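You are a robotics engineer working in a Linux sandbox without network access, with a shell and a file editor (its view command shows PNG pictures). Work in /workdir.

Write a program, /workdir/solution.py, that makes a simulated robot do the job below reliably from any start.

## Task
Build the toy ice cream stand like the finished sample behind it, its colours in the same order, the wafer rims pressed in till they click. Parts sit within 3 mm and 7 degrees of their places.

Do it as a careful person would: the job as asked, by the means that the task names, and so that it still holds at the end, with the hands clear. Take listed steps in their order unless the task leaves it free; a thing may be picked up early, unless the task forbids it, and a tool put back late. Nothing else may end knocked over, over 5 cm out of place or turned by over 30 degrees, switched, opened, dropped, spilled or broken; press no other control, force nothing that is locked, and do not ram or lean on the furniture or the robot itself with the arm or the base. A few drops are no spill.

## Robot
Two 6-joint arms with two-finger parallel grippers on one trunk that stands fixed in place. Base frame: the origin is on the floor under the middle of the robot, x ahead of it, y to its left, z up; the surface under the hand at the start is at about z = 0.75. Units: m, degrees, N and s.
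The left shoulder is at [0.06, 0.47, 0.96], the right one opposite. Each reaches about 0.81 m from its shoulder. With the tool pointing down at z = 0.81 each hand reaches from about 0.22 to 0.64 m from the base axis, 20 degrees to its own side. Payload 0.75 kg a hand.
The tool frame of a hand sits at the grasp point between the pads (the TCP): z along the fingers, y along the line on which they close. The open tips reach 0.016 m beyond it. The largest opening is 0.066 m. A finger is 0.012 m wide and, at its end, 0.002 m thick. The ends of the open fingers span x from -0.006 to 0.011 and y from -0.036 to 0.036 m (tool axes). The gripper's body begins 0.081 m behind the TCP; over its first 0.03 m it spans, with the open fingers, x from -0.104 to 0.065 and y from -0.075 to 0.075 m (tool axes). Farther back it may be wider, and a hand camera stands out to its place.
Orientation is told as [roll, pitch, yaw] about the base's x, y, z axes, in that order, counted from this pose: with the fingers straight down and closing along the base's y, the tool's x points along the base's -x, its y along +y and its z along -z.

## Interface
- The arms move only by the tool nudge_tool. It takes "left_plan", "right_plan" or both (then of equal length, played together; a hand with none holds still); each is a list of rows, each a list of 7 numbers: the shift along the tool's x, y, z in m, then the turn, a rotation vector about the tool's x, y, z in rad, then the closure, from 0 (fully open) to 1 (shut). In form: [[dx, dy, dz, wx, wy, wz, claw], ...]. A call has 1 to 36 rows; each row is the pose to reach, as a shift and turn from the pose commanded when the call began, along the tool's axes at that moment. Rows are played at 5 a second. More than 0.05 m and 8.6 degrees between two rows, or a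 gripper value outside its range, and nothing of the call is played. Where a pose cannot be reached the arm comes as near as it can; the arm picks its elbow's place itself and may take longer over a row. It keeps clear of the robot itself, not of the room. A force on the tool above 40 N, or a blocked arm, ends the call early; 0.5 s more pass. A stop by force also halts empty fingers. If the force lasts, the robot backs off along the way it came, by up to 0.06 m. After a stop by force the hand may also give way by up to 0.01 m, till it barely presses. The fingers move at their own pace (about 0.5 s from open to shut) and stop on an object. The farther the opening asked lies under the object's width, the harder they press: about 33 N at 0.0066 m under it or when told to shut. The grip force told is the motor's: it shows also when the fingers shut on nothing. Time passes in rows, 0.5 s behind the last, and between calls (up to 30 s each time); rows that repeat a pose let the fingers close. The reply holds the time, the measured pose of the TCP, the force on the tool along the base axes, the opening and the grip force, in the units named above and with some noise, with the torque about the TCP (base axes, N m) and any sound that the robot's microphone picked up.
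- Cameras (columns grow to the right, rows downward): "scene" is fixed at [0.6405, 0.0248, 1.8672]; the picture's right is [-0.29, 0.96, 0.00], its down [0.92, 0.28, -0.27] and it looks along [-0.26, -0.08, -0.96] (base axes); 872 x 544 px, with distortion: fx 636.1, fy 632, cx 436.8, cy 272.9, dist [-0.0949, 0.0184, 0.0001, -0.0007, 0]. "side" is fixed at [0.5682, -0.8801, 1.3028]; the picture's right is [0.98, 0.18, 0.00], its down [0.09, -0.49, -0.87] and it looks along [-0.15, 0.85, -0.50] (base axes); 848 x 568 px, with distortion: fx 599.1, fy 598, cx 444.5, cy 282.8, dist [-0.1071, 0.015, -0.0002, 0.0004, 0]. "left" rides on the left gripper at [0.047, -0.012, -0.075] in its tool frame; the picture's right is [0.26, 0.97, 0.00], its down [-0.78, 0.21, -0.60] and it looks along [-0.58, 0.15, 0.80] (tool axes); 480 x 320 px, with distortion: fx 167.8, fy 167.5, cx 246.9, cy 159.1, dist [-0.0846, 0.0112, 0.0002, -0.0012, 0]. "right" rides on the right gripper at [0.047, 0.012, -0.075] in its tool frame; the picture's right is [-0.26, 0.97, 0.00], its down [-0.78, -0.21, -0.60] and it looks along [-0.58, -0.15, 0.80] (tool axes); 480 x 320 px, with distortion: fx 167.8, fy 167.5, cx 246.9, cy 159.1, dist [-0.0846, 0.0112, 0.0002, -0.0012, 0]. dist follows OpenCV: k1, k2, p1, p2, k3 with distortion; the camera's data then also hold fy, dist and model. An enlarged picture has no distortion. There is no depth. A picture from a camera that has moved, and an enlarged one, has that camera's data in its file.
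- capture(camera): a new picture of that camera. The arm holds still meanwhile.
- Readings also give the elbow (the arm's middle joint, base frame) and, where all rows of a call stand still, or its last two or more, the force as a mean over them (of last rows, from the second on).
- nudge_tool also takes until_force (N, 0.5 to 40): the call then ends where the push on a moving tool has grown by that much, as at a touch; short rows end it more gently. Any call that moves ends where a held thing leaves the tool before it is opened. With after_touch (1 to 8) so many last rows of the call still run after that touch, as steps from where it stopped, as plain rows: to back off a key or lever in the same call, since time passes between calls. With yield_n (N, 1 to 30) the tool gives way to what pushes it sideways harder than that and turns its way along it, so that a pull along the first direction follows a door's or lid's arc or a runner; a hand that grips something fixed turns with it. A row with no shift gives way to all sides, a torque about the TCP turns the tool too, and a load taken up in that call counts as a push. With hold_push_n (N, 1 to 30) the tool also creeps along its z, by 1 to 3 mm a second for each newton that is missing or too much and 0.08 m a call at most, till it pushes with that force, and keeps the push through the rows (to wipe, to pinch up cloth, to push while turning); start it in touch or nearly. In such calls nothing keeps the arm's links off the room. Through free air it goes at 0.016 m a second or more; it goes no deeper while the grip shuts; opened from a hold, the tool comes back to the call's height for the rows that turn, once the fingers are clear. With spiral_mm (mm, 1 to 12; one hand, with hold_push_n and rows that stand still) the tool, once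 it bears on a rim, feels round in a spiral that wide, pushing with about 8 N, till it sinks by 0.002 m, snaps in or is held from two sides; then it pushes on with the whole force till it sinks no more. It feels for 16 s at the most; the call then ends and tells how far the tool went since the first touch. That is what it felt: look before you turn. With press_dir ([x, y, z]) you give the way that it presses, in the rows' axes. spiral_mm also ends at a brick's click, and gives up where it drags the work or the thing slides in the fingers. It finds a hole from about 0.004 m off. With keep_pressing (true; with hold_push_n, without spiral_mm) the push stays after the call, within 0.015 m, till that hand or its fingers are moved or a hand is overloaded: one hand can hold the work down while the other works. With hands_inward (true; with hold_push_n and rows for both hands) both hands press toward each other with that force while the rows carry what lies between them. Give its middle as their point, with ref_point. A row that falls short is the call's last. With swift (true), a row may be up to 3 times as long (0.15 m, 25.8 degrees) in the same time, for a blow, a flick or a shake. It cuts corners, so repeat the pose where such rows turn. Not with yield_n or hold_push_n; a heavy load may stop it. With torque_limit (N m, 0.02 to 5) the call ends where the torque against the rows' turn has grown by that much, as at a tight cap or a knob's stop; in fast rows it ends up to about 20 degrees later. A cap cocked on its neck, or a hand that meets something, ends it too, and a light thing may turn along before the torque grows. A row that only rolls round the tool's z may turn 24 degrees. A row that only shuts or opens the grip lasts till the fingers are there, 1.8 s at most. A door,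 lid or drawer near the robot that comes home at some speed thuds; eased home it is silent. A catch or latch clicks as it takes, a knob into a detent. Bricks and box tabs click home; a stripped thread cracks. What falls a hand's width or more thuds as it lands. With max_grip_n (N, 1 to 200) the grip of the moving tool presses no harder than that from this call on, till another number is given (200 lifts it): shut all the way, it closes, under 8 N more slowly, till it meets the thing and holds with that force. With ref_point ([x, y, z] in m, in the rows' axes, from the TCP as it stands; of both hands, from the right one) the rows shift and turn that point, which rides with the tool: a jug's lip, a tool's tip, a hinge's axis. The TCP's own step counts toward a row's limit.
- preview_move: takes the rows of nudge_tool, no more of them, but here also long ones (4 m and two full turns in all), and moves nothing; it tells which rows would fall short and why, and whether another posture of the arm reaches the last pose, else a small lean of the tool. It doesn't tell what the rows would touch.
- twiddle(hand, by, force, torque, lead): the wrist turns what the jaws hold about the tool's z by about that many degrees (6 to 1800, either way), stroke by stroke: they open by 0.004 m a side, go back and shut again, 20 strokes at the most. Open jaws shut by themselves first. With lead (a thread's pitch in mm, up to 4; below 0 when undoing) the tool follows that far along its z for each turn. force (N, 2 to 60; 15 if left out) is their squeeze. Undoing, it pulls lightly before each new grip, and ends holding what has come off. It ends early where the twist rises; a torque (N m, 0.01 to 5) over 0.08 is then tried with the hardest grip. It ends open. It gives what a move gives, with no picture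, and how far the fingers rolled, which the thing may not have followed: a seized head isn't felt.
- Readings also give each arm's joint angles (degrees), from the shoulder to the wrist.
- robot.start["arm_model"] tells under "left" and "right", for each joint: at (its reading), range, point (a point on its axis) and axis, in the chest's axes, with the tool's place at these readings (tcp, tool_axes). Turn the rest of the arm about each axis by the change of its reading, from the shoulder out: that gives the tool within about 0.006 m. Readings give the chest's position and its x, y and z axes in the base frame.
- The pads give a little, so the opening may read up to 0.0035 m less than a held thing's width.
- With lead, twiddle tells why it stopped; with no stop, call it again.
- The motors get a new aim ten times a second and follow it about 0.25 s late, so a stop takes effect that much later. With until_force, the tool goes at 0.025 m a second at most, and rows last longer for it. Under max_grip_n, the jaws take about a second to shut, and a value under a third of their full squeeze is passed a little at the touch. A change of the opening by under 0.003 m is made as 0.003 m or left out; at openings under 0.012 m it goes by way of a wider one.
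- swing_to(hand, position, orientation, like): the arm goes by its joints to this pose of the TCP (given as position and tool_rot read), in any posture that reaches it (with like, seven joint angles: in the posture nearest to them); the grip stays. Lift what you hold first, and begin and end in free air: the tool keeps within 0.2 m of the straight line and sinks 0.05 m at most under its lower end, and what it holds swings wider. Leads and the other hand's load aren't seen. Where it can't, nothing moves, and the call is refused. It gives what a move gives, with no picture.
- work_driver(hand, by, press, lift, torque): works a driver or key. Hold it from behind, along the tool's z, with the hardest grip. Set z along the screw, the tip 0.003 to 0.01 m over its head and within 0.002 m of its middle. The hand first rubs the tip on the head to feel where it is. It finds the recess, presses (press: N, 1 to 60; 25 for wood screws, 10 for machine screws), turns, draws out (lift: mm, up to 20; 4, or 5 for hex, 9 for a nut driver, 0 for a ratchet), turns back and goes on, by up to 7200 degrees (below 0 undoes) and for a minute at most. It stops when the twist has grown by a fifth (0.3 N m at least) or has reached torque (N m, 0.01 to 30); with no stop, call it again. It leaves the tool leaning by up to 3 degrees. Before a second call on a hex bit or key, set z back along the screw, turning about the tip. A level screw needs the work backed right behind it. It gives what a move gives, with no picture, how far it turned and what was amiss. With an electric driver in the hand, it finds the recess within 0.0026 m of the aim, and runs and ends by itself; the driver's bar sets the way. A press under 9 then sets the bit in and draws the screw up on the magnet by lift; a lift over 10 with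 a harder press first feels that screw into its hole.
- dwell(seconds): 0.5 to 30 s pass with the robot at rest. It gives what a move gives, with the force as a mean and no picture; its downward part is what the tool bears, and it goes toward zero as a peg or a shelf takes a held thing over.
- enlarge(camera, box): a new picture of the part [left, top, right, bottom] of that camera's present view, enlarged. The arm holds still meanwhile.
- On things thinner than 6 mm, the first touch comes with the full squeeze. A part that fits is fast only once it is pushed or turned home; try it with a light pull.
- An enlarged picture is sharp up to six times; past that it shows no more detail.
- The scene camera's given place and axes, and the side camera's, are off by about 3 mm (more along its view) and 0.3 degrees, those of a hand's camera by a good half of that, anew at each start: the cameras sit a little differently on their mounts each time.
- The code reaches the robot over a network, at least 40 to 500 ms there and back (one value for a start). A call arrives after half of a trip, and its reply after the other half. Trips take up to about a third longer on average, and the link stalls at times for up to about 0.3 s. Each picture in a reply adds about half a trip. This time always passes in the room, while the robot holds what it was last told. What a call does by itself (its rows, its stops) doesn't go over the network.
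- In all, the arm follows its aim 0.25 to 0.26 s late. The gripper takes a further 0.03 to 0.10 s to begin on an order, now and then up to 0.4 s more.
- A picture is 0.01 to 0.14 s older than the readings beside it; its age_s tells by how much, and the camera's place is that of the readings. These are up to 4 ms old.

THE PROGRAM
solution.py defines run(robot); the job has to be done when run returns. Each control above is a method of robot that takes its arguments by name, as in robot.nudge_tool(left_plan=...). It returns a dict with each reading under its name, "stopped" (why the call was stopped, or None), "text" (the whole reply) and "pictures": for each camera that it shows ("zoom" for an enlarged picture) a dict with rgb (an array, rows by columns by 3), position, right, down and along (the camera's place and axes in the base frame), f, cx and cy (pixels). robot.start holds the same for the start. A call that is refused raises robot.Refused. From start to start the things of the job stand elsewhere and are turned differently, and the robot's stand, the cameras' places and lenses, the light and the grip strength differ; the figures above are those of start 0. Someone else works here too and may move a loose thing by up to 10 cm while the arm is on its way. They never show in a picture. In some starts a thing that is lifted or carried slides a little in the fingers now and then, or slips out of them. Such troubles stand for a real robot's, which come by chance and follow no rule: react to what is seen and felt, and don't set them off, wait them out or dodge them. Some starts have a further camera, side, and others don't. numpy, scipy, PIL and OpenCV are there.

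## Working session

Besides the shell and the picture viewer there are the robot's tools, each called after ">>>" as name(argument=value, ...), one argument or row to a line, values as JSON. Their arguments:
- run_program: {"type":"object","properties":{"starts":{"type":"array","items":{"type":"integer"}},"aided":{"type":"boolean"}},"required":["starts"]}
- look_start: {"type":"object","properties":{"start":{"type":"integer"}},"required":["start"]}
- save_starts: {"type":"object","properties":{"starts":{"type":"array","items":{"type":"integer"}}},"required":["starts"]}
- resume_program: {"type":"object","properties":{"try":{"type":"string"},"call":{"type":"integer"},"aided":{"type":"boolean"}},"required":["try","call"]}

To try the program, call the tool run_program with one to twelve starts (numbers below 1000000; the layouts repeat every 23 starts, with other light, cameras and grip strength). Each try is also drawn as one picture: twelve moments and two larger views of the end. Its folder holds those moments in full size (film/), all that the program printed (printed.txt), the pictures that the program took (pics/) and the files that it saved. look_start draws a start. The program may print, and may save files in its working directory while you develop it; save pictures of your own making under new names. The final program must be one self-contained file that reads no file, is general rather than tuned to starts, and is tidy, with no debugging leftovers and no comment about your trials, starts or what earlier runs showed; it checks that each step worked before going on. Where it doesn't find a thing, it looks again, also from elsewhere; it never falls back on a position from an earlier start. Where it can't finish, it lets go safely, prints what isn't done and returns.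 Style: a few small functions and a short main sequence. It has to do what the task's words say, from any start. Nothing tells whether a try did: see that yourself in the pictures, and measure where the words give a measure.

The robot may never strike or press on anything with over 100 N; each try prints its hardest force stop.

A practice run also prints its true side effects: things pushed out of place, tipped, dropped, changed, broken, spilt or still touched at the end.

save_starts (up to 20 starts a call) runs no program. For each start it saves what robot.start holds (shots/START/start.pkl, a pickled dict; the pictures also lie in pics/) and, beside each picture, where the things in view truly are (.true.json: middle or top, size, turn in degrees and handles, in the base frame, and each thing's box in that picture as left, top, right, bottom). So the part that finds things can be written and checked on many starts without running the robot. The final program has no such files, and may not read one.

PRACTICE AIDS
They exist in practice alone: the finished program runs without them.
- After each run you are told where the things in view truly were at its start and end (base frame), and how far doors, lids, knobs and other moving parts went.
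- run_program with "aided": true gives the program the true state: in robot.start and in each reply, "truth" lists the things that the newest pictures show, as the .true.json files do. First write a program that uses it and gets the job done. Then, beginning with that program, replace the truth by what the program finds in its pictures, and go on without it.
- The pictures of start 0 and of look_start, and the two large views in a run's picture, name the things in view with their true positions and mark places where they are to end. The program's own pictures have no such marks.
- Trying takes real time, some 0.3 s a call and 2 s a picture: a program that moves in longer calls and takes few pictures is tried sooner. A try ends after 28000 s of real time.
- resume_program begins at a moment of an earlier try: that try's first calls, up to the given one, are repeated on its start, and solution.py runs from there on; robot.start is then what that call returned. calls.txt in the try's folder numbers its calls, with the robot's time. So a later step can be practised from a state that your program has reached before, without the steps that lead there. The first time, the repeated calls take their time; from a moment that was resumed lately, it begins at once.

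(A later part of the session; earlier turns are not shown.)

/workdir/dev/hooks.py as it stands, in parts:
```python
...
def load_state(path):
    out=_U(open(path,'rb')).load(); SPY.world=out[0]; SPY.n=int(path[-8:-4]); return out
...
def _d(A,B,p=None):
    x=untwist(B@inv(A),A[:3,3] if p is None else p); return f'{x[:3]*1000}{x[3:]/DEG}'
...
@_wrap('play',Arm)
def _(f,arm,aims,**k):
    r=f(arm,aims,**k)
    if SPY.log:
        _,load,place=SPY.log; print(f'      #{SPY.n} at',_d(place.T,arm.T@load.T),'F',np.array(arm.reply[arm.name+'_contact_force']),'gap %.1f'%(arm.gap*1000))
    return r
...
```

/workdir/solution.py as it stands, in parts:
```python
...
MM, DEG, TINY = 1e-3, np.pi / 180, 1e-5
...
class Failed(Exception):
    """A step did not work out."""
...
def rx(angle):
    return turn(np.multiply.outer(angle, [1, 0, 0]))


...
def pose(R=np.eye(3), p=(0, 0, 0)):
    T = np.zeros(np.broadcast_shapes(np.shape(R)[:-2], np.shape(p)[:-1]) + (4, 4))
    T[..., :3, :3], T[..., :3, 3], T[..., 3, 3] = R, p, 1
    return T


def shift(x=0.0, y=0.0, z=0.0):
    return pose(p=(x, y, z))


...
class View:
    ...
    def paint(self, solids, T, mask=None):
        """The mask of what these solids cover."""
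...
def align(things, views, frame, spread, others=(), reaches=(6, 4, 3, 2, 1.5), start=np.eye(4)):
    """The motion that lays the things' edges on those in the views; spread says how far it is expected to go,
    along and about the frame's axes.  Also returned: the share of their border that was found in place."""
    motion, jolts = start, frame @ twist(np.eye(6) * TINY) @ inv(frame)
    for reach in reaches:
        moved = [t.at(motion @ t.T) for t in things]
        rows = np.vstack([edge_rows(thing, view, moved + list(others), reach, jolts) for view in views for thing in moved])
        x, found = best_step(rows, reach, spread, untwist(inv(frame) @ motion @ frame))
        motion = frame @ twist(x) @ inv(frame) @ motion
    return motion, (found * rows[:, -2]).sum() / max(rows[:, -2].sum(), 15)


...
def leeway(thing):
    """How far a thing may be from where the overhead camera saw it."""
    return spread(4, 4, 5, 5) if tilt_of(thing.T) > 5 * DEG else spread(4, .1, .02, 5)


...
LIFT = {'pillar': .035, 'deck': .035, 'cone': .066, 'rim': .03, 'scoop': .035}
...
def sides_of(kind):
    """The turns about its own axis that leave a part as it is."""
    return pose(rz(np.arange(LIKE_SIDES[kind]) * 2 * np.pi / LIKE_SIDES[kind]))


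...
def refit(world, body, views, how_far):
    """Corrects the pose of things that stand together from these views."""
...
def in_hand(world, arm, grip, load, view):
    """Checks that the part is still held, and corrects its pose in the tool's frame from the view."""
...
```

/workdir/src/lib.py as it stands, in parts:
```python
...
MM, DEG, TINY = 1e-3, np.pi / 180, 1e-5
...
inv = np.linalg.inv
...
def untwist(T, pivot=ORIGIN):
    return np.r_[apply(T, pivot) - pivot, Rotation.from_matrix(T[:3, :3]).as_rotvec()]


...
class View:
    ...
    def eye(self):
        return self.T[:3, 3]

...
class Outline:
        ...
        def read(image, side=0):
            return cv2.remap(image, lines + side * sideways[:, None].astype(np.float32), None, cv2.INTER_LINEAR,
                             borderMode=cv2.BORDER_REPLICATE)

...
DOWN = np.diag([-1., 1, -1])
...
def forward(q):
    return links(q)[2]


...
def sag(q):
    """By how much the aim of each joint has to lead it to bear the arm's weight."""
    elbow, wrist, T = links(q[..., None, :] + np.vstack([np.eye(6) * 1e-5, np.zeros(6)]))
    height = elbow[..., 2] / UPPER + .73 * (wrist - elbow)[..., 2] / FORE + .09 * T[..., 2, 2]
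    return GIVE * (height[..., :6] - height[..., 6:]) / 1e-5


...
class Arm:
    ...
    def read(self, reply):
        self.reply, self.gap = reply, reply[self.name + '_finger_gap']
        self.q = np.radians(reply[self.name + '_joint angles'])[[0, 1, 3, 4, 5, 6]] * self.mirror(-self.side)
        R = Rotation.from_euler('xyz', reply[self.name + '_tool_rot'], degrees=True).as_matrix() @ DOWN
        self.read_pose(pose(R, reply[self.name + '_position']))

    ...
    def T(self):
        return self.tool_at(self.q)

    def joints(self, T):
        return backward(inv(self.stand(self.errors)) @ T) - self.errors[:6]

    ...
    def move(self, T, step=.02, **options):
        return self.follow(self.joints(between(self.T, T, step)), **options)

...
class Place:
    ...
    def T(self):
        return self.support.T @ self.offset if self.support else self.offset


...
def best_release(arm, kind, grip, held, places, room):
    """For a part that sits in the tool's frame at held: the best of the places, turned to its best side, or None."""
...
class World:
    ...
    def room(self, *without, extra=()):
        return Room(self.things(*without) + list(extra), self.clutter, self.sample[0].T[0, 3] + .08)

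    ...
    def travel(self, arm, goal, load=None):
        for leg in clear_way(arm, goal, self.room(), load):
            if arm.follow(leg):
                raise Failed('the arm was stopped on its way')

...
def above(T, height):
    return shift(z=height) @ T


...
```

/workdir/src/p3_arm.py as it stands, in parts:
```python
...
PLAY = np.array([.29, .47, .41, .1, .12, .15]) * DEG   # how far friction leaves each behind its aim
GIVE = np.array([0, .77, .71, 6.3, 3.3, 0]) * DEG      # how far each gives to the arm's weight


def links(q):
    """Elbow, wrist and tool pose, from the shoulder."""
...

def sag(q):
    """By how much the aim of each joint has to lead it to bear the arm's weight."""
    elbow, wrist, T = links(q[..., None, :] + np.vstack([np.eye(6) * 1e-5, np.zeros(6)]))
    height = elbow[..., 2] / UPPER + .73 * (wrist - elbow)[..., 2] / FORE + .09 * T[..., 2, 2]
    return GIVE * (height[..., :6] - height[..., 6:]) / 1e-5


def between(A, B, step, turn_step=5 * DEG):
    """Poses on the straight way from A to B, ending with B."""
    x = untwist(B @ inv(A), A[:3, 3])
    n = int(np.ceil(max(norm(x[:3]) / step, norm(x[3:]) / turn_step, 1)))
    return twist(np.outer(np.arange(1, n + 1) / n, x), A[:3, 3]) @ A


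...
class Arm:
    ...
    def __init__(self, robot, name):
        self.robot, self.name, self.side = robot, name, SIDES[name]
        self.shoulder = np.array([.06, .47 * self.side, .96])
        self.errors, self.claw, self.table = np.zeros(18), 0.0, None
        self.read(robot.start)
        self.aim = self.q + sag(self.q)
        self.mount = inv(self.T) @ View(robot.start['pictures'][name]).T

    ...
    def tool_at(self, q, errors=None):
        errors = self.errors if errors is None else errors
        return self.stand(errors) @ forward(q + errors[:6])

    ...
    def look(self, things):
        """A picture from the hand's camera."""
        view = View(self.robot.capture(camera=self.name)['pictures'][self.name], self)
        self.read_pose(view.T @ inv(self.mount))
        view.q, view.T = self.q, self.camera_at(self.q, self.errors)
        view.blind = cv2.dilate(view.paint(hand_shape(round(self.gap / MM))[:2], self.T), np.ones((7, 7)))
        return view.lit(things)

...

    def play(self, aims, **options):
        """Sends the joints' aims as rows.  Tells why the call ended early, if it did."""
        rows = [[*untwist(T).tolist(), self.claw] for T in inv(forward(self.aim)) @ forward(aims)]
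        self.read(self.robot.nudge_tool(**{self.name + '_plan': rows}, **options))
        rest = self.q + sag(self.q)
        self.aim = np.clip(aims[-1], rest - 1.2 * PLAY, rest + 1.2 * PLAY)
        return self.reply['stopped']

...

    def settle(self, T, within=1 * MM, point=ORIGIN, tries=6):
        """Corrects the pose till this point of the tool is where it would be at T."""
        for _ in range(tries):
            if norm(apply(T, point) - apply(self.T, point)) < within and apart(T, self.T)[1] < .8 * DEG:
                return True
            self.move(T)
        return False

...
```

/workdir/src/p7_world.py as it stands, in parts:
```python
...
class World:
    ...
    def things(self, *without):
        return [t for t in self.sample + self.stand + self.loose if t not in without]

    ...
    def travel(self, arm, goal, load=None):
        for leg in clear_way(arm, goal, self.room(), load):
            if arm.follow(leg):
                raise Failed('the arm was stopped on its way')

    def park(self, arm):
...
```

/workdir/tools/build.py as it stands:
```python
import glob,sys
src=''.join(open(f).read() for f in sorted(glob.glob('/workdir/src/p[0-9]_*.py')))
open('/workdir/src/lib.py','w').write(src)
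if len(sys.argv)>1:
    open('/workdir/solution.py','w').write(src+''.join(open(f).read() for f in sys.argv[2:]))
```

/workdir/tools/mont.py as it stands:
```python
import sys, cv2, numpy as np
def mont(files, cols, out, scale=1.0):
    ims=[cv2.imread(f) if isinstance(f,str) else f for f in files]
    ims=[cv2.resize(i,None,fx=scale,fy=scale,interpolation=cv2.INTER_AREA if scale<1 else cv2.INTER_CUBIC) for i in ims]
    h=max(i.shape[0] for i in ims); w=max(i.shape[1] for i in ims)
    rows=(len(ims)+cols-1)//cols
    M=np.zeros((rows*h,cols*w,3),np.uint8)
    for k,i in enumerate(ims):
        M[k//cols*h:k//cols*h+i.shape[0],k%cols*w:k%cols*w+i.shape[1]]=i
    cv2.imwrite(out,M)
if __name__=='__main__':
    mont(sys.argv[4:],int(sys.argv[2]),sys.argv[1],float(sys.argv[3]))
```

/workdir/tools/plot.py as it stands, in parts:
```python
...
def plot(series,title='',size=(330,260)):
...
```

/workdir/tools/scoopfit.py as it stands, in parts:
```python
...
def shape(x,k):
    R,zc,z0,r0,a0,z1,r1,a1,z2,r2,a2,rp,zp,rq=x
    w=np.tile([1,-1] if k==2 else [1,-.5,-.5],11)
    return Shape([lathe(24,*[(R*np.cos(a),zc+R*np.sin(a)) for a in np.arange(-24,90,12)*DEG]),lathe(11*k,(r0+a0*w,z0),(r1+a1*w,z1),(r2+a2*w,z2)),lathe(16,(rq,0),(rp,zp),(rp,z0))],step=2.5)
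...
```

```bash
cd /workdir; cat runs/013*/printed.txt
```

```text
joint 4
[ 0.13  0.17  0.18  0.04  0.06  0.07  0.07  0.07  0.05  0.05  0.04  0.02  0.01  0.16  0.17  0.2   0.23  0.11  0.12  0.22  0.26 -0.45]
 others range [0.06 0.07 0.31 0.37 0.71 0.31]
 tcp [0.29 0.24 0.35 0.35 0.46 0.5  0.5  0.5  0.4  0.4  0.41 0.27 0.32 0.41 0.34 0.41 0.5  0.61 0.62 1.2  1.35 2.73]
joint 3
[-0.   -0.    0.12  0.32  0.32  0.34  0.35  0.35  0.35  0.35  0.35  0.35  0.35  0.35  0.3   0.3   0.3   0.3   0.3   0.3  -0.55 -0.55]
 others range [0.07 0.06 0.13 0.9  0.49 0.16]
 tcp [0.14 0.17 0.36 0.82 0.82 0.84 0.84 0.84 0.84 0.85 0.85 0.85 0.9  0.9  0.91 0.91 0.94 0.94 1.02 1.02 2.83 2.83]
joint 1
[0.01 0.06 0.05 0.02 0.01 0.02 0.35 0.36 0.4  0.54 0.61 0.82 0.92 0.96 0.94 0.94 0.94 0.94 0.94 0.93 0.91 0.92 0.9  0.88 0.9  0.87 0.8  0.78 0.72 0.63]
 others range [0.06 0.95 0.47 0.38 1.07 0.24]
 tcp [0.1  0.44 0.64 1.34 1.52 1.78 3.91 3.91 3.97 4.91 4.71 8.12 8.71 7.66 6.88 6.98 6.98 7.43 7.26 7.26 7.37 7.6  7.52 7.1  6.99 6.98 7.12 6.92 6.34 4.74]
joint 2
[ 0.02  0.02  0.19  0.18  0.21  0.23  0.38  0.48  0.42  0.8   0.82  1.04  1.07  1.02  1.01  0.97  0.84  0.9   0.78  0.86  0.66  0.39  0.28  0.22  0.26 -0.14 -0.17 -0.09 -0.14 -0.19]
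 others range [0.1  0.09 1.26 0.43 0.69 0.42]
 tcp [0.31 0.29 0.62 0.99 1.15 1.51 2.37 2.73 2.89 5.82 6.5  7.98 8.1  8.59 8.39 8.22 7.65 7.41 6.71 6.59 5.88 4.1  3.59 3.05 2.58 0.49 0.25 1.06 1.2  1.35]
joint 0
[-0.   -0.   -0.01  0.01  0.02  0.23  0.26  0.38  0.5   0.52  0.51  0.52  0.55  0.55  0.54  0.53  0.5   0.35  0.3   0.14  0.06 -0.05]
 others range [0.6  0.14 0.26 0.45 0.78 0.46]
 tcp [0.14 0.28 0.23 0.34 0.31 1.7  2.78 3.98 5.09 5.15 5.1  5.13 5.27 4.68 4.28 4.23 3.96 2.87 3.04 1.33 0.95 1.12]
END calls 214 clock 265.2 cpu 0
```

```bash
cd /workdir; cat > dev/x2.py <<'E'

def experiment(robot):
    world,arm,grip,load,place=load_state(glob.glob('/workdir/runs/012_start6/put*.pkl')[0])
    place = best_release(arm, load.kind, grip, load.T, [place], world.room())
    world.travel(arm, arm.joints(above(place.T, .07) @ inv(load.T)), load)
    arm.move(above(place.T, .05) @ inv(load.T),.006)
    np.set_printoptions(precision=2); log=[]
    def raw(d,n=1):
        new=arm.aim+np.array(d)*DEG
        rows=[[*untwist(inv(forward(arm.aim))@forward(new)).tolist(),arm.claw]]*n
        arm.read(robot.nudge_tool(**{arm.name+'_plan':rows})); arm.aim=new; log.append((arm.aim,arm.q,np.array(arm.reply[arm.name+'_contact_force']),np.array(arm.reply[arm.name+'_wrist_torque']),arm.reply['clock']))
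    def centre(): raw((arm.q+sag(arm.q)-arm.aim)/DEG)
    centre()
    for _ in range(12): raw(np.zeros(6))
    for j,step,n in ((4,.08,25),(3,.08,25),(5,.08,20),(1,.08,20)):
        for s in [1]*n+[-1]*n: raw(np.eye(6)[j]*s*step)
    pickle.dump(log,open('log.pkl','wb')); print(arm.reply['text'])
import glob
E
python tools/build.py x dev/hooks.py dev/x2.py; cat tools/plot.py | head -8
```

```text
import numpy as np,cv2
CS=[(200,60,0),(0,0,220),(0,150,0),(150,0,150),(0,150,200),(100,100,100)]
def plot(series,title='',size=(330,260)):
    "series: list of (x,y,'-' or '.')"
    W,H=size; im=np.full((H,W,3),255,np.uint8)
    X=np.concatenate([s[0] for s in series]); Y=np.concatenate([s[1] for s in series])
    x0,x1,y0,y1=X.min(),X.max()+1e-9,Y.min(),Y.max()+1e-9
    f=lambda x,y:np.c_[35+(np.array(x)-x0)/(x1-x0)*(W-45),H-20-(np.array(y)-y0)/(y1-y0)*(H-40)].round().astype(np.int32)
```

>>> resume_program(
  try="012_start6",
  call=80,
  aided=true,
)

```text
start 6: the program ran to its end; ended at 318 s after 196 calls; force stops 0; side effects: ice pillar is still touched; picture: runs/014_start6/film.png
truly, at the start (base frame, m): stand base middle [0.507, 0.05, 0.758], turned -90.0 degrees; cone deck middle [0.304, 0.064, 0.755], turned -79.0 degrees; stand pillar middle [0.356, -0.11, 0.79], turned 100.0 degrees; stand pillar middle [0.289, -0.109, 0.79], turned 167.0 degrees; wafer cone middle [0.423, 0.188, 0.762], turned -65.0 degrees; ice cream scoop middle [0.448, -0.339, 0.776], turned 96.0 degrees; wafer cone middle [0.629, 0.134, 0.762], turned 75.0 degrees; ice cream scoop middle [0.671, -0.165, 0.776], turned 54.0 degrees; wafer cone middle [0.432, 0.07, 0.762], turned -171.0 degrees; ice cream scoop middle [0.425, -0.153, 0.776], turned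 109.0 degrees; wafer rim middle [0.329, 0.389, 0.758], turned -104.0 degrees; wafer rim middle [0.332, 0.286, 0.758], turned -88.0 degrees; wafer rim middle [0.427, 0.265, 0.758], turned -70.0 degrees; wooden cone stand middle [0.537, 0.35, 0.783], turned -90.0 degrees; peg board middle [0.537, -0.25, 0.759], turned -90.0 degrees
truly, at the end (base frame, m): stand base middle [0.507, 0.05, 0.758], turned -90.0 degrees; cone deck middle [0.304, 0.064, 0.755], turned -79.0 degrees; stand pillar middle [0.356, -0.11, 0.79], turned 100.0 degrees; stand pillar middle [0.503, 0.157, 0.84], turned -150.0 degrees; wafer cone middle [0.423, 0.188, 0.762], turned -65.0 degrees; ice cream scoop middle [0.448, -0.339, 0.776], turned 96.0 degrees; wafer cone middle [0.629, 0.134, 0.762], turned 75.0 degrees; ice cream scoop middle [0.671, -0.165, 0.776], turned 54.0 degrees; wafer cone middle [0.432, 0.07, 0.762], turned -171.0 degrees; ice cream scoop middle [0.425, -0.153, 0.776], turned 109.0 degrees; wafer rim middle [0.329, 0.389, 0.758], turned -104.0 degrees; wafer rim middle [0.332, 0.286, 0.758], turned -88.0 degrees; wafer rim middle [0.427, 0.265, 0.758], turned -70.0 degrees; wooden cone stand middle [0.537, 0.35, 0.783], turned -90.0 degrees; approved sample middle [0.752, 0.05, 0.846], turned -90.0 degrees; crocodile tail middle [0.324, -0.6, 0.77], turned -94.0 degrees
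clock: 317.7
left_position: [0.503, 0.1495, 0.855]
left_tool_rot: [6.5, -18.3, -38.8]
left_contact_force: [0.5, -0.5, -3.9]
left_wrist_torque: [-0.05, -0.07, -0.04]
left_finger_gap: 0.023
left_grip_force: 27.4
left_joint angles: [38.2, 33.5, 0.0, 83.0, -8.8, 45.5, 5.6]
left_elbow: [0.2288, 0.337, 1.1769]
right_position: [0.2429, -0.5771, 1.0681]
right_tool_rot: [0.3, -0.8, -30.2]
right_contact_force: [0.1, -0.1, -0.1]
right_wrist_torque: [0.01, -0.02, -0.03]
right_finger_gap: 0.0659
right_grip_force: 0.0
right_joint angles: [-30.6, -28.4, 0.0, 115.4, 0.3, 92.2, -0.4]
right_elbow: [-0.018, -0.4239, 1.2522]
left joints allow a turn about the tool's z of: [180.0, -170.0]
chest position: [-0.0, 0.0001, 0.9601]
chest axes: [[1.0, 0.0, 0.0], [0.0, 1.0, 0.0], [0.0, 0.0, 1.0]]
END calls 276 clock 317.7 cpu 0
```

```bash
cd /workdir; python - <<'E'
import sys; sys.path[:0]=['tools']
from dbg import *; from plot import plot
L=pickle.load(open('runs/014_start6/log.pkl','rb')); A=np.array([l[0]-sag(l[1]) for l in L]); Q=np.array([l[1] for l in L]); x=np.arange(len(L))
mont([plot([(x,(A[:,j]-Q[0,j])/DEG,'-'),(x,(Q[:,j]-Q[0,j])/DEG,'-.')],f'j{j}',(900,330)) for j in range(6)],2,'v/a.png')
E
```

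```text
(no output)
```

View /workdir/v/a.png

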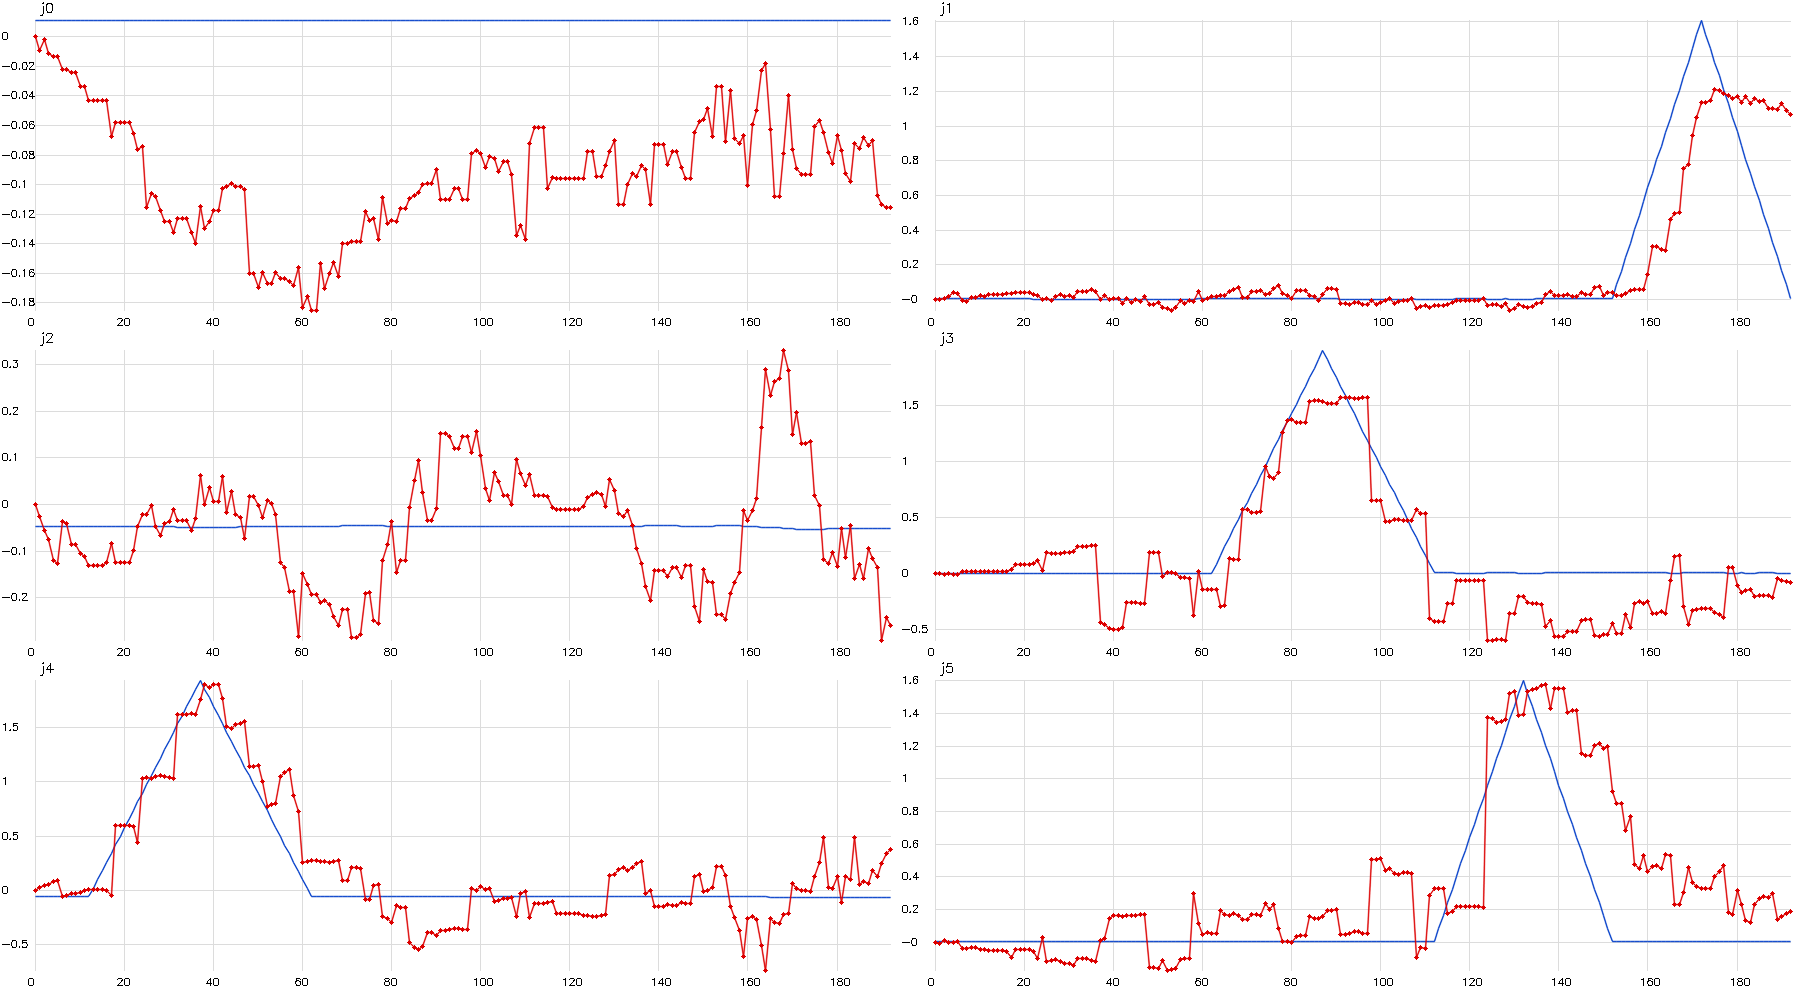

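```bash
cd /workdir; python - <<'E'
import sys; sys.path[:0]=['tools']
from dbg import *; from plot import plot
L=pickle.load(open('runs/014_start6/log.pkl','rb')); A=forward(np.array([l[0]-sag(l[1]) for l in L])); Q=forward(np.array([l[1] for l in L])); x=np.arange(len(L))
f=lambda T:np.c_[(T[:,:3,3]-Q[0,:3,3])*1000,Rotation.from_matrix(T[:,:3,:3]@DOWN).as_euler('xyz',degrees=True)]
a,q=f(A),f(Q)
mont([plot([(x,a[:,j],'-'),(x,q[:,j],'-.')],'x y z roll pitch yaw'.split()[j],(900,330)) for j in range(6)],2,'v/a.png')
E
```

```text
(no output)
```

View /workdir/v/a.png

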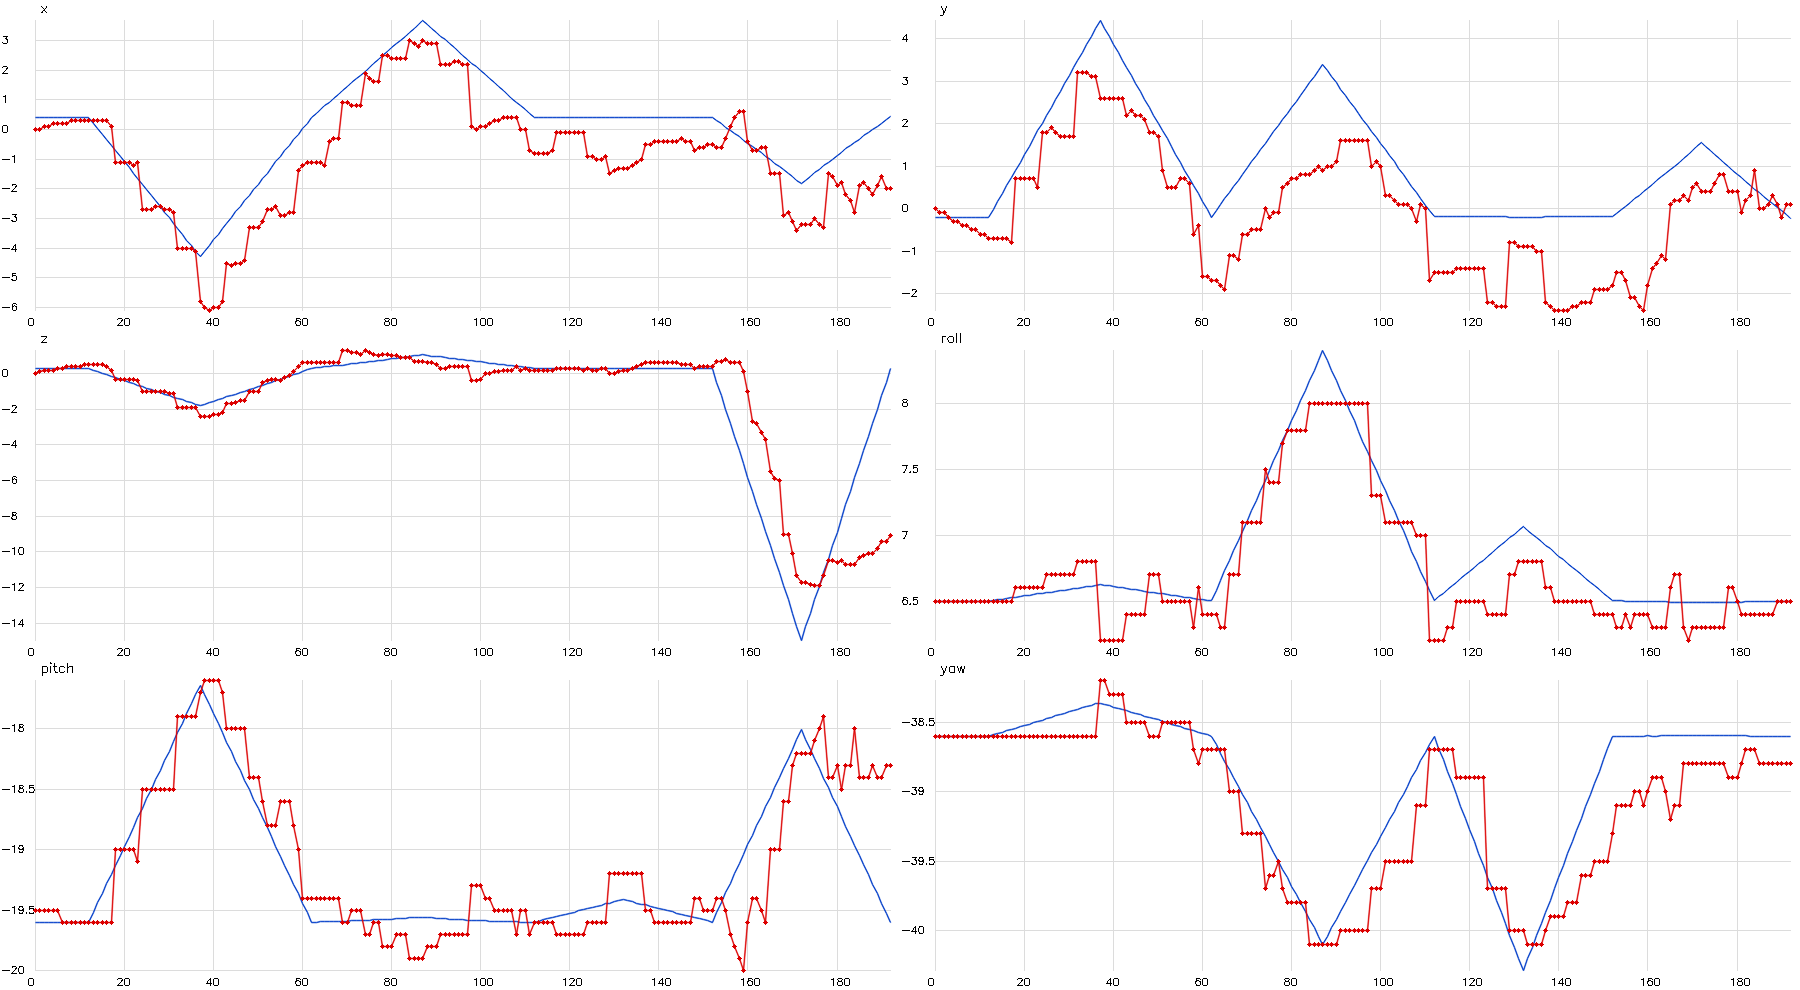

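```bash
cd /workdir; cat > dev/x2.py <<'E'

def experiment(robot):
    world,arm,grip,load,place=load_state(glob.glob('/workdir/runs/012_start6/put*.pkl')[0])
    place = best_release(arm, load.kind, grip, load.T, [place], world.room())
    world.travel(arm, arm.joints(above(place.T, .07) @ inv(load.T)), load)
    arm.move(above(place.T, .05) @ inv(load.T),.006)
    np.set_printoptions(precision=2); log=[]
    def raw(aims):
        rows=[[*untwist(inv(forward(arm.aim))@forward(a)).tolist(),arm.claw] for a in aims]
        arm.read(robot.nudge_tool(**{arm.name+'_plan':rows})); arm.aim=aims[-1]; log.append((arm.aim,arm.q))
    e=np.eye(6)*DEG
    raw([arm.q+sag(arm.q)]); a0=arm.aim
    for k in range(16): a=a0+e[4]*.05*k; raw([a+e[5]*6,a,a])
    for k in range(16): a=a0+e[3]*.05*k; raw([a+e[5]*1.5,a,a])
    for k in range(16): a=a0+e[4]*.05*k; raw([a-e[4]*2,a-e[4]*2,a,a])
    for k in range(16): a=a0+e[4]*.05*k; raw([a-e[1]*2.5,a-e[1]*2.5,a-e[1]*2.5,a,a])
    for k in range(16): a=a0+e[4]*.05*k; raw([a-e[1]*2.5]*2+[a-e[1]*x for x in np.linspace(2.5,0,12)])
    pickle.dump(log,open('log.pkl','wb'))
import glob
E
python tools/build.py x dev/hooks.py dev/x2.py
```

```text
(no output)
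```

>>> resume_program(
  try="012_start6",
  call=80,
  aided=true,
)

```text
start 6: the program ran to its end; ended at 299 s after 84 calls; force stops 0; side effects: ice pillar is still touched; picture: runs/015_start6/film.png
truly, at the start (base frame, m): stand base middle [0.507, 0.05, 0.758], turned -90.0 degrees; cone deck middle [0.304, 0.064, 0.755], turned -79.0 degrees; stand pillar middle [0.356, -0.11, 0.79], turned 100.0 degrees; stand pillar middle [0.289, -0.109, 0.79], turned 167.0 degrees; wafer cone middle [0.423, 0.188, 0.762], turned -65.0 degrees; ice cream scoop middle [0.448, -0.339, 0.776], turned 96.0 degrees; wafer cone middle [0.629, 0.134, 0.762], turned 75.0 degrees; ice cream scoop middle [0.671, -0.165, 0.776], turned 54.0 degrees; wafer cone middle [0.432, 0.07, 0.762], turned -171.0 degrees; ice cream scoop middle [0.425, -0.153, 0.776], turned 109.0 degrees; wafer rim middle [0.329, 0.389, 0.758], turned -104.0 degrees; wafer rim middle [0.332, 0.286, 0.758], turned -88.0 degrees; wafer rim middle [0.427, 0.265, 0.758], turned -70.0 degrees; wooden cone stand middle [0.537, 0.35, 0.783], turned -90.0 degrees; peg board middle [0.537, -0.25, 0.759], turned -90.0 degrees
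truly, at the end (base frame, m): stand base middle [0.507, 0.05, 0.758], turned -90.0 degrees; cone deck middle [0.304, 0.064, 0.755], turned -79.0 degrees; stand pillar middle [0.356, -0.11, 0.79], turned 100.0 degrees; stand pillar middle [0.503, 0.157, 0.853], turned -150.0 degrees; wafer cone middle [0.423, 0.188, 0.762], turned -65.0 degrees; ice cream scoop middle [0.448, -0.339, 0.776], turned 96.0 degrees; wafer cone middle [0.629, 0.134, 0.762], turned 75.0 degrees; ice cream scoop middle [0.671, -0.165, 0.776], turned 54.0 degrees; wafer cone middle [0.432, 0.07, 0.762], turned -171.0 degrees; ice cream scoop middle [0.425, -0.153, 0.776], turned 109.0 degrees; wafer rim middle [0.329, 0.389, 0.758], turned -104.0 degrees; wafer rim middle [0.332, 0.286, 0.758], turned -88.0 degrees; wafer rim middle [0.427, 0.265, 0.758], turned -70.0 degrees; wooden cone stand middle [0.537, 0.35, 0.783], turned -90.0 degrees; approved sample middle [0.752, 0.05, 0.846], turned -90.0 degrees; crocodile tail middle [0.324, -0.6, 0.77], turned -94.0 degrees
END calls 164 clock 298.8 cpu 0
```

```bash
cd /workdir; cat > /tmp/p.py <<'E'
import sys; sys.path[:0]=['tools']
from dbg import *; from plot import plot
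L=pickle.load(open(f'runs/{sys.argv[1]}_start6/log.pkl','rb')); A=np.array([l[0]-sag(l[1]) for l in L]); Q=np.array([l[1] for l in L]); x=np.arange(len(L))
mont([plot([(x,(A[:,j]-Q[0,j])/DEG,'-'),(x,(Q[:,j]-Q[0,j])/DEG,'-.')],f'j{j}',(700,260)) for j in range(6)],2,'v/a.png')
E
python /tmp/p.py 015
```

```text
(no output)
```

View /workdir/v/a.png

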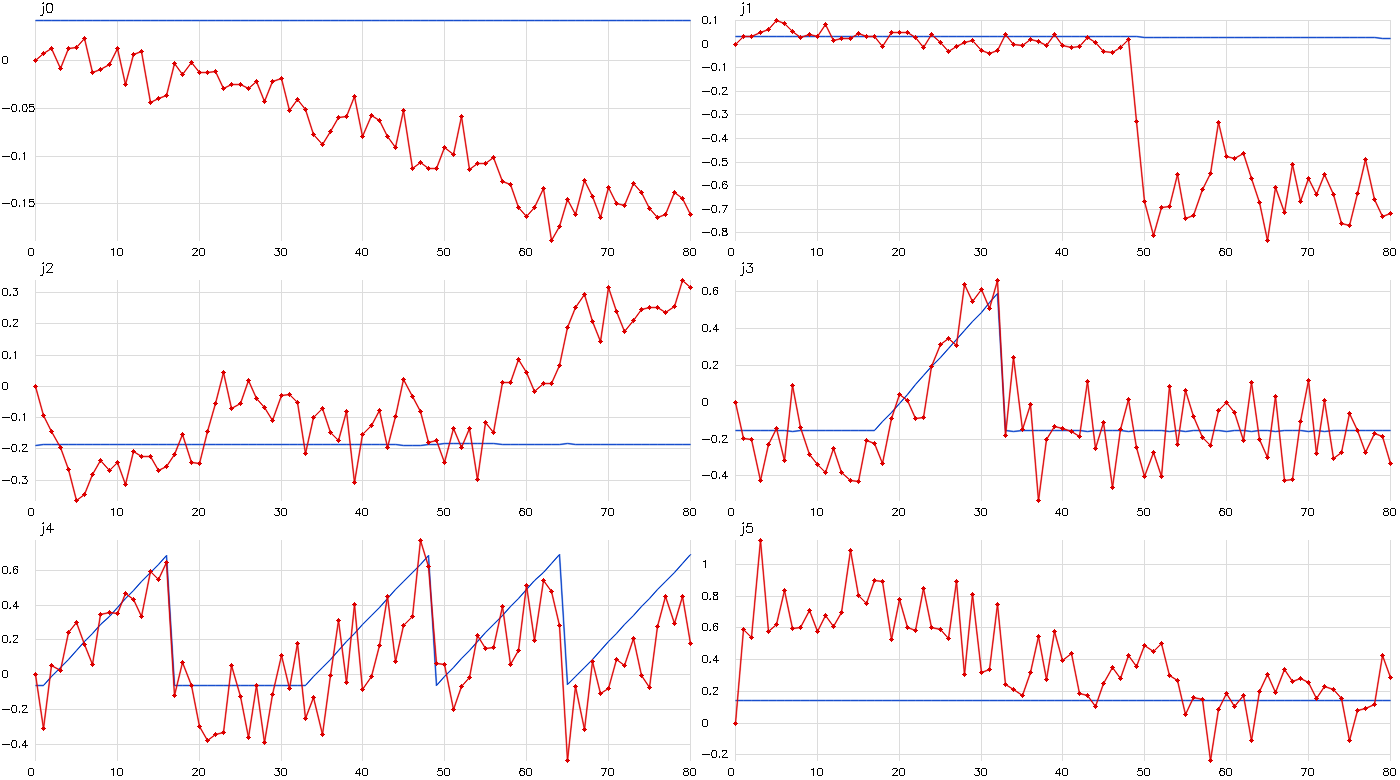

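```bash
cd /workdir
python - <<'E'
s=open('src/p3_arm.py').read()
a=s.index("    def play("); b=s.index("    def settle(")
s=s[:a]+'''    def play(self, aims):
        """Sends the joints' aims as rows."""
        rows = [[*untwist(T).tolist(), self.claw] for T in inv(forward(self.aim)) @ forward(aims)]
        self.read(self.robot.nudge_tool(**{self.name + '_plan': rows}))
        self.aim = aims[-1]
        if self.reply['stopped']:
            self.aim, self.doubt = self.q, np.full(6, DEG ** 2)
            raise Failed(f'the {self.name} arm was stopped')

    def follow(self, path, touching=False, push=0.0):
        """Goes through these joint angles, leading each joint by what weight, friction and a downward push take.
        In free air, where it arrives tells by how much the aims are off."""
        if not np.isfinite(path).all():
            raise Failed('out of reach')
        for first in range(0, len(path), 36):
            part, before = path[first:first + 36], self.q
            leads = []
            for step in np.diff([self.goal if touching else self.q, *part], axis=0):
                self.slack = np.clip(self.slack * (len(path) > 1 or touching) + step / SCATTER, -1, 1)
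                leads.append(PLAY * self.slack)
            self.play(part + sag(part, push) + leads)
            self.goal = part[-1]
            if not touching:
                self.doubt += np.square(.01 * (self.q - before)) + np.square(.2 * SCATTER)
                rest = self.q + sag(self.q)
                slid = (np.abs(self.slack) == 1) & (np.abs(self.q - before) > SCATTER)
                gain = slid * self.doubt / (self.doubt + SCATTER ** 2)
                self.aim = np.clip(self.aim + gain * (rest + PLAY * self.slack - self.aim), rest - PLAY - 2 * SCATTER, rest + PLAY + 2 * SCATTER)
                self.doubt *= 1 - gain

    def move(self, T, step=.02):
        self.follow(self.joints(between(self.T, T, step)))

    def slide(self, *poses, step=1.5 * MM, push=0.0):
        """Moves in touch with something: on from the last goal, whether or not the tool has reached that."""
        ways = [between(A, B, step, 1.5 * DEG) for A, B in itertools.pairwise([self.tool_at(self.goal), *poses])]
        self.follow(self.joints(np.concatenate(ways)), True, push)

'''+s[b:]
s=s.replace("        self.aim = self.q + sag(self.q)\n","        self.aim, self.goal, self.slack, self.doubt = self.q + sag(self.q), self.q, np.zeros(6), np.full(6, SCATTER ** 2)\n")
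s=s.replace('''def sag(q):
    """By how much the aim of each joint has to lead it to bear the arm's weight."""''','''def sag(q, push=0.0):
    """By how much the aim of each joint has to lead it to bear the arm's weight and push down with this force."""''')
s=s.replace("np.eye(6) * 1e-5","np.eye(6) * TINY").replace("    return GIVE * (height[..., :6] - height[..., 6:]) / 1e-5","    strain = GIVE * height[..., None] - push / STIFFNESS * T[..., 2, 3, None]\n    return (np.diagonal(strain, 0, -2, -1) - strain[..., 6, :]) / TINY")
s=s.replace("# how far each gives to the arm's weight\n","# how far each gives to the arm's weight\nSTIFFNESS = np.array([43, 265, 227, 10.4, 37, 10.4])   # N m / rad\nSCATTER = .13 * DEG                                    # of where each comes to rest\n")
open('src/p3_arm.py','w').write(s)
s=open('src/p7_world.py').read()
s=s.replace("""            if arm.follow(leg):
                raise Failed('the arm was stopped on its way')
""","""            arm.follow(leg)
""")
open('src/p7_world.py','w').write(s)
s=open('dev/hooks.py').read()
s=s.replace("def _(f,arm,aims,**k):\n    r=f(arm,aims,**k)","def _(f,arm,aims):\n    r=f(arm,aims)")
open('dev/hooks.py','w').write(s)
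E
cat > dev/x1.py <<'E'

def experiment(robot):
    world,arm,grip,load,place=load_state(glob.glob('/workdir/runs/012_start6/put*.pkl')[0])
    arm.goal,arm.slack,arm.doubt=arm.q,np.zeros(6),np.full(6,SCATTER**2)
    place = best_release(arm, load.kind, grip, load.T, [place], world.room())
    world.travel(arm, arm.joints(above(place.T, LIFT[load.kind]) @ inv(load.T)), load)
    for k,off in enumerate([(0,0),(1.5,0),(0,1.5),(-1.5,0),(0,-1.5),(1,1),(-1,1),(0,0),(0,0),(1,-1),(0,0),(0,0)]):
        SPY.log=None
        arm.move(above(place.T, LIFT[load.kind]) @ inv(load.T),.006)
        view = arm.look(world.things()); in_hand(world, arm, grip, load, view)
        view.blind |= cv2.dilate(view.paint(load.shape.solids, arm.T @ load.T), np.ones((5, 5)))
        refit(world, world.stand, [view], leeway(place.support))
        side=sides_of('pillar')[k%6]; top=shift(off[0]*MM,off[1]*MM)@above(place.T,.012)@side
        P=lambda ahead,up,tilt=7:top@shift(0,ahead*MM,up*MM)@pose(rx(-tilt*DEG))@inv(side)@inv(load.T)
        arm.move(P(-3,5),.006); arm.settle(P(-3,4),1.2*MM,load.T[:3,3],3)
        SPY.log=(arm,load,place); print('TRY',off,'dir',top[:2,1],_d(place.T,arm.T@load.T))
        arm.slide(P(-3,-3))
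        arm.slide(P(3,-4))
        arm.slide(P(2,-7,4))
        ok=(arm.T@load.T)[2,3]<top[2,3]-3*MM; print('   OK' if ok else '   FAIL')
        arm.slide(P(0,-7,0),P(0,6,0))
import glob
E
python tools/build.py x dev/hooks.py dev/x1.py; python -c "
import solution as s; print(s.sag(s.PARK)/s.DEG, s.sag(s.PARK,10)/s.DEG)"
```

```text
[ 0.  -0.3 -0.5  0.   0.   0. ] [ 0.   0.1  0.2 -0.  -0.   0. ]
```

>>> resume_program(
  try="012_start6",
  call=80,
  aided=true,
)

```text
start 6: the program ran to its end; ended at 306 s after 112 calls; force stops 0; side effects: ice pillar is still touched; picture: runs/016_start6/film.png
truly, at the start (base frame, m): stand base middle [0.507, 0.05, 0.758], turned -90.0 degrees; cone deck middle [0.304, 0.064, 0.755], turned -79.0 degrees; stand pillar middle [0.356, -0.11, 0.79], turned 100.0 degrees; stand pillar middle [0.289, -0.109, 0.79], turned 167.0 degrees; wafer cone middle [0.423, 0.188, 0.762], turned -65.0 degrees; ice cream scoop middle [0.448, -0.339, 0.776], turned 96.0 degrees; wafer cone middle [0.629, 0.134, 0.762], turned 75.0 degrees; ice cream scoop middle [0.671, -0.165, 0.776], turned 54.0 degrees; wafer cone middle [0.432, 0.07, 0.762], turned -171.0 degrees; ice cream scoop middle [0.425, -0.153, 0.776], turned 109.0 degrees; wafer rim middle [0.329, 0.389, 0.758], turned -104.0 degrees; wafer rim middle [0.332, 0.286, 0.758], turned -88.0 degrees; wafer rim middle [0.427, 0.265, 0.758], turned -70.0 degrees; wooden cone stand middle [0.537, 0.35, 0.783], turned -90.0 degrees; peg board middle [0.537, -0.25, 0.759], turned -90.0 degrees
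truly, at the end (base frame, m): stand base middle [0.498, 0.051, 0.758], turned -85.0 degrees; cone deck middle [0.304, 0.064, 0.755], turned -79.0 degrees; stand pillar middle [0.356, -0.11, 0.79], turned 100.0 degrees; stand pillar middle [0.488, 0.157, 0.811], turned -146.0 degrees; wafer cone middle [0.423, 0.188, 0.762], turned -65.0 degrees; ice cream scoop middle [0.448, -0.339, 0.776], turned 96.0 degrees; wafer cone middle [0.629, 0.134, 0.762], turned 75.0 degrees; ice cream scoop middle [0.671, -0.165, 0.776], turned 54.0 degrees; wafer cone middle [0.432, 0.07, 0.762], turned -171.0 degrees; ice cream scoop middle [0.425, -0.153, 0.776], turned 109.0 degrees; wafer rim middle [0.329, 0.389, 0.758], turned -104.0 degrees; wafer rim middle [0.332, 0.286, 0.758], turned -88.0 degrees; wafer rim middle [0.427, 0.265, 0.758], turned -70.0 degrees; wooden cone stand middle [0.537, 0.35, 0.783], turned -90.0 degrees; approved sample middle [0.752, 0.05, 0.846], turned -90.0 degrees; crocodile tail middle [0.324, -0.6, 0.77], turned -94.0 degrees
0
   #151 in_hand gap 23.0/23.8 [-0.1  0.   0.2][0.  0.1 0. ] share 0.98
   #151 refit base [-1.5  0.5  0. ][-0.  -0.   0.6] share 0.81
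TRY (0, 0) dir [-0.5 -0.9] [ 2.2  2.3 16.7][ 6.  -3.5  0.2]
      #156 at [ 1.9  1.4 11.3][ 5.9 -3.5 -0. ] F [ 1.7 -0.8  2. ] gap 23.0
      #157 at [1.7 0.7 9.5][ 6.3 -3.4  0. ] F [-2.4  4.6  1.5] gap 23.0
      #158 at [1.3 0.9 3.2][ 3.6 -2.1  0.3] F [ 5.5 -4.1 -1.6] gap 23.0
   OK
      #159 at [-0.6  0.5 14.5][-0.   0.3 -0.1] F [ 0.1 -2.1 -3.6] gap 23.0
   #161 in_hand gap 23.0/23.8 [ 0.2 -0.1 -0.3][-0.1 -0.3 -0. ] share 0.98
   #161 refit base [-1.2  0.7  0. ][-0.  -0.   0.6] share 0.79
TRY (0, 0) dir [ 0.5 -0.8] [-1.1  2.  16.8][ 5.8  3.6 -0.1]
      #165 at [ 0.2  2.4 11.2][ 5.8  3.4 -0.2] F [0.1 1.2 2.5] gap 23.0
      #166 at [1.8 1.2 7. ][6.3 4.2 0.1] F [-6.8  7.2  1.3] gap 23.0
      #167 at [2.7 0.1 1.2][3.7 2.2 0. ] F [ 6.3 -4.2 -1.6] gap 23.0
   OK
      #168 at [-1.9  0.8 11.5][0.4 0.7 0.1] F [ 0.3  0.1 -3.8] gap 23.0
   #170 in_hand gap 23.0/23.8 [-0.  0.  0.][-0.   0.1 -0.1] share 0.98
   #170 refit base [-0.9 -1.2  0. ][-0.   0.   0.6] share 0.75
TRY (1, -1) dir [1.  0.1] [-1.9 -1.  16.4][-0.5  7.   0.1]
      #173 at [ 0.1 -0.8 12.4][-0.4  6.5  0.1] F [0.1 1.5 9. ] gap 23.0
      #174 at [2.  0.8 7.9][-0.1  7.4  0. ] F [-8.3  6.1  2.7] gap 23.0
      #175 at [ 4.5 -0.1  2.1][-0.2  4.  -0.1] F [ 6.6 -3.3 -1.9] gap 23.0
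   OK
      #176 at [ 1.1 -0.3 12.6][0.4 0.3 0.1] F [-0.1  0.  -2.8] gap 23.0
   #178 in_hand gap 23.0/23.8 [-0.1 -0.   0.2][-0.1  0.5 -0.2] share 0.98
   #178 refit base [-0.9  0.2  0. ][-0.   0.   0.5] share 0.82
TRY (0, 0) dir [0.4 0.9] [-1.  -3.4 16.6][-6.5  3.1  0.1]
      #181 at [-0.1 -3.6 12.2][-6.6  2.8  0.2] F [ 0.4 -0.3  4.3] gap 23.0
      #182 at [ 1.1 -2.8 12. ][-6.8  2.8 -0. ] F [-0.2 -2.5  4.6] gap 23.0
      #183 at [ 2.8 -1.4 12. ][-4.1  1.2  0.1] F [-4.2  2.5  5.6] gap 23.0
   FAIL
      #184 at [-1.5 -0.4 14.1][ 0.1  0.5 -0. ] F [ 0.1 -0.4 -4.4] gap 23.0
   #186 in_hand gap 23.0/23.8 [ 0. -0. -0.][ 0.  -0.   0.2] share 0.97
   #186 refit base [ 0.  -0.4  0. ][-0.  0.  0.] share 0.73
TRY (0, 0) dir [-0.6  0.8] [ 1.7 -3.6 15.6][-5.8 -4.1  0.2]
      #189 at [ 2.3 -3.8 12.7][-6.  -4.4 -0.8] F [ 1.5 -0.3  1.5] gap 23.0
      #190 at [ 1.1  1.3 11.5][-6.  -4.4 -0.4] F [ 4.2 -4.3 -2.4] gap 23.0
      #191 at [1.  1.2 8.9][-3.7 -2.7 -0.3] F [-4.5  4.5  0.3] gap 23.0
   OK
      #192 at [-0.1 -0.3 17.3][ 0.  -0.  -0.5] F [ 2.  -1.8 -3.2] gap 23.0
END calls 192 clock 306.2 cpu 2
```

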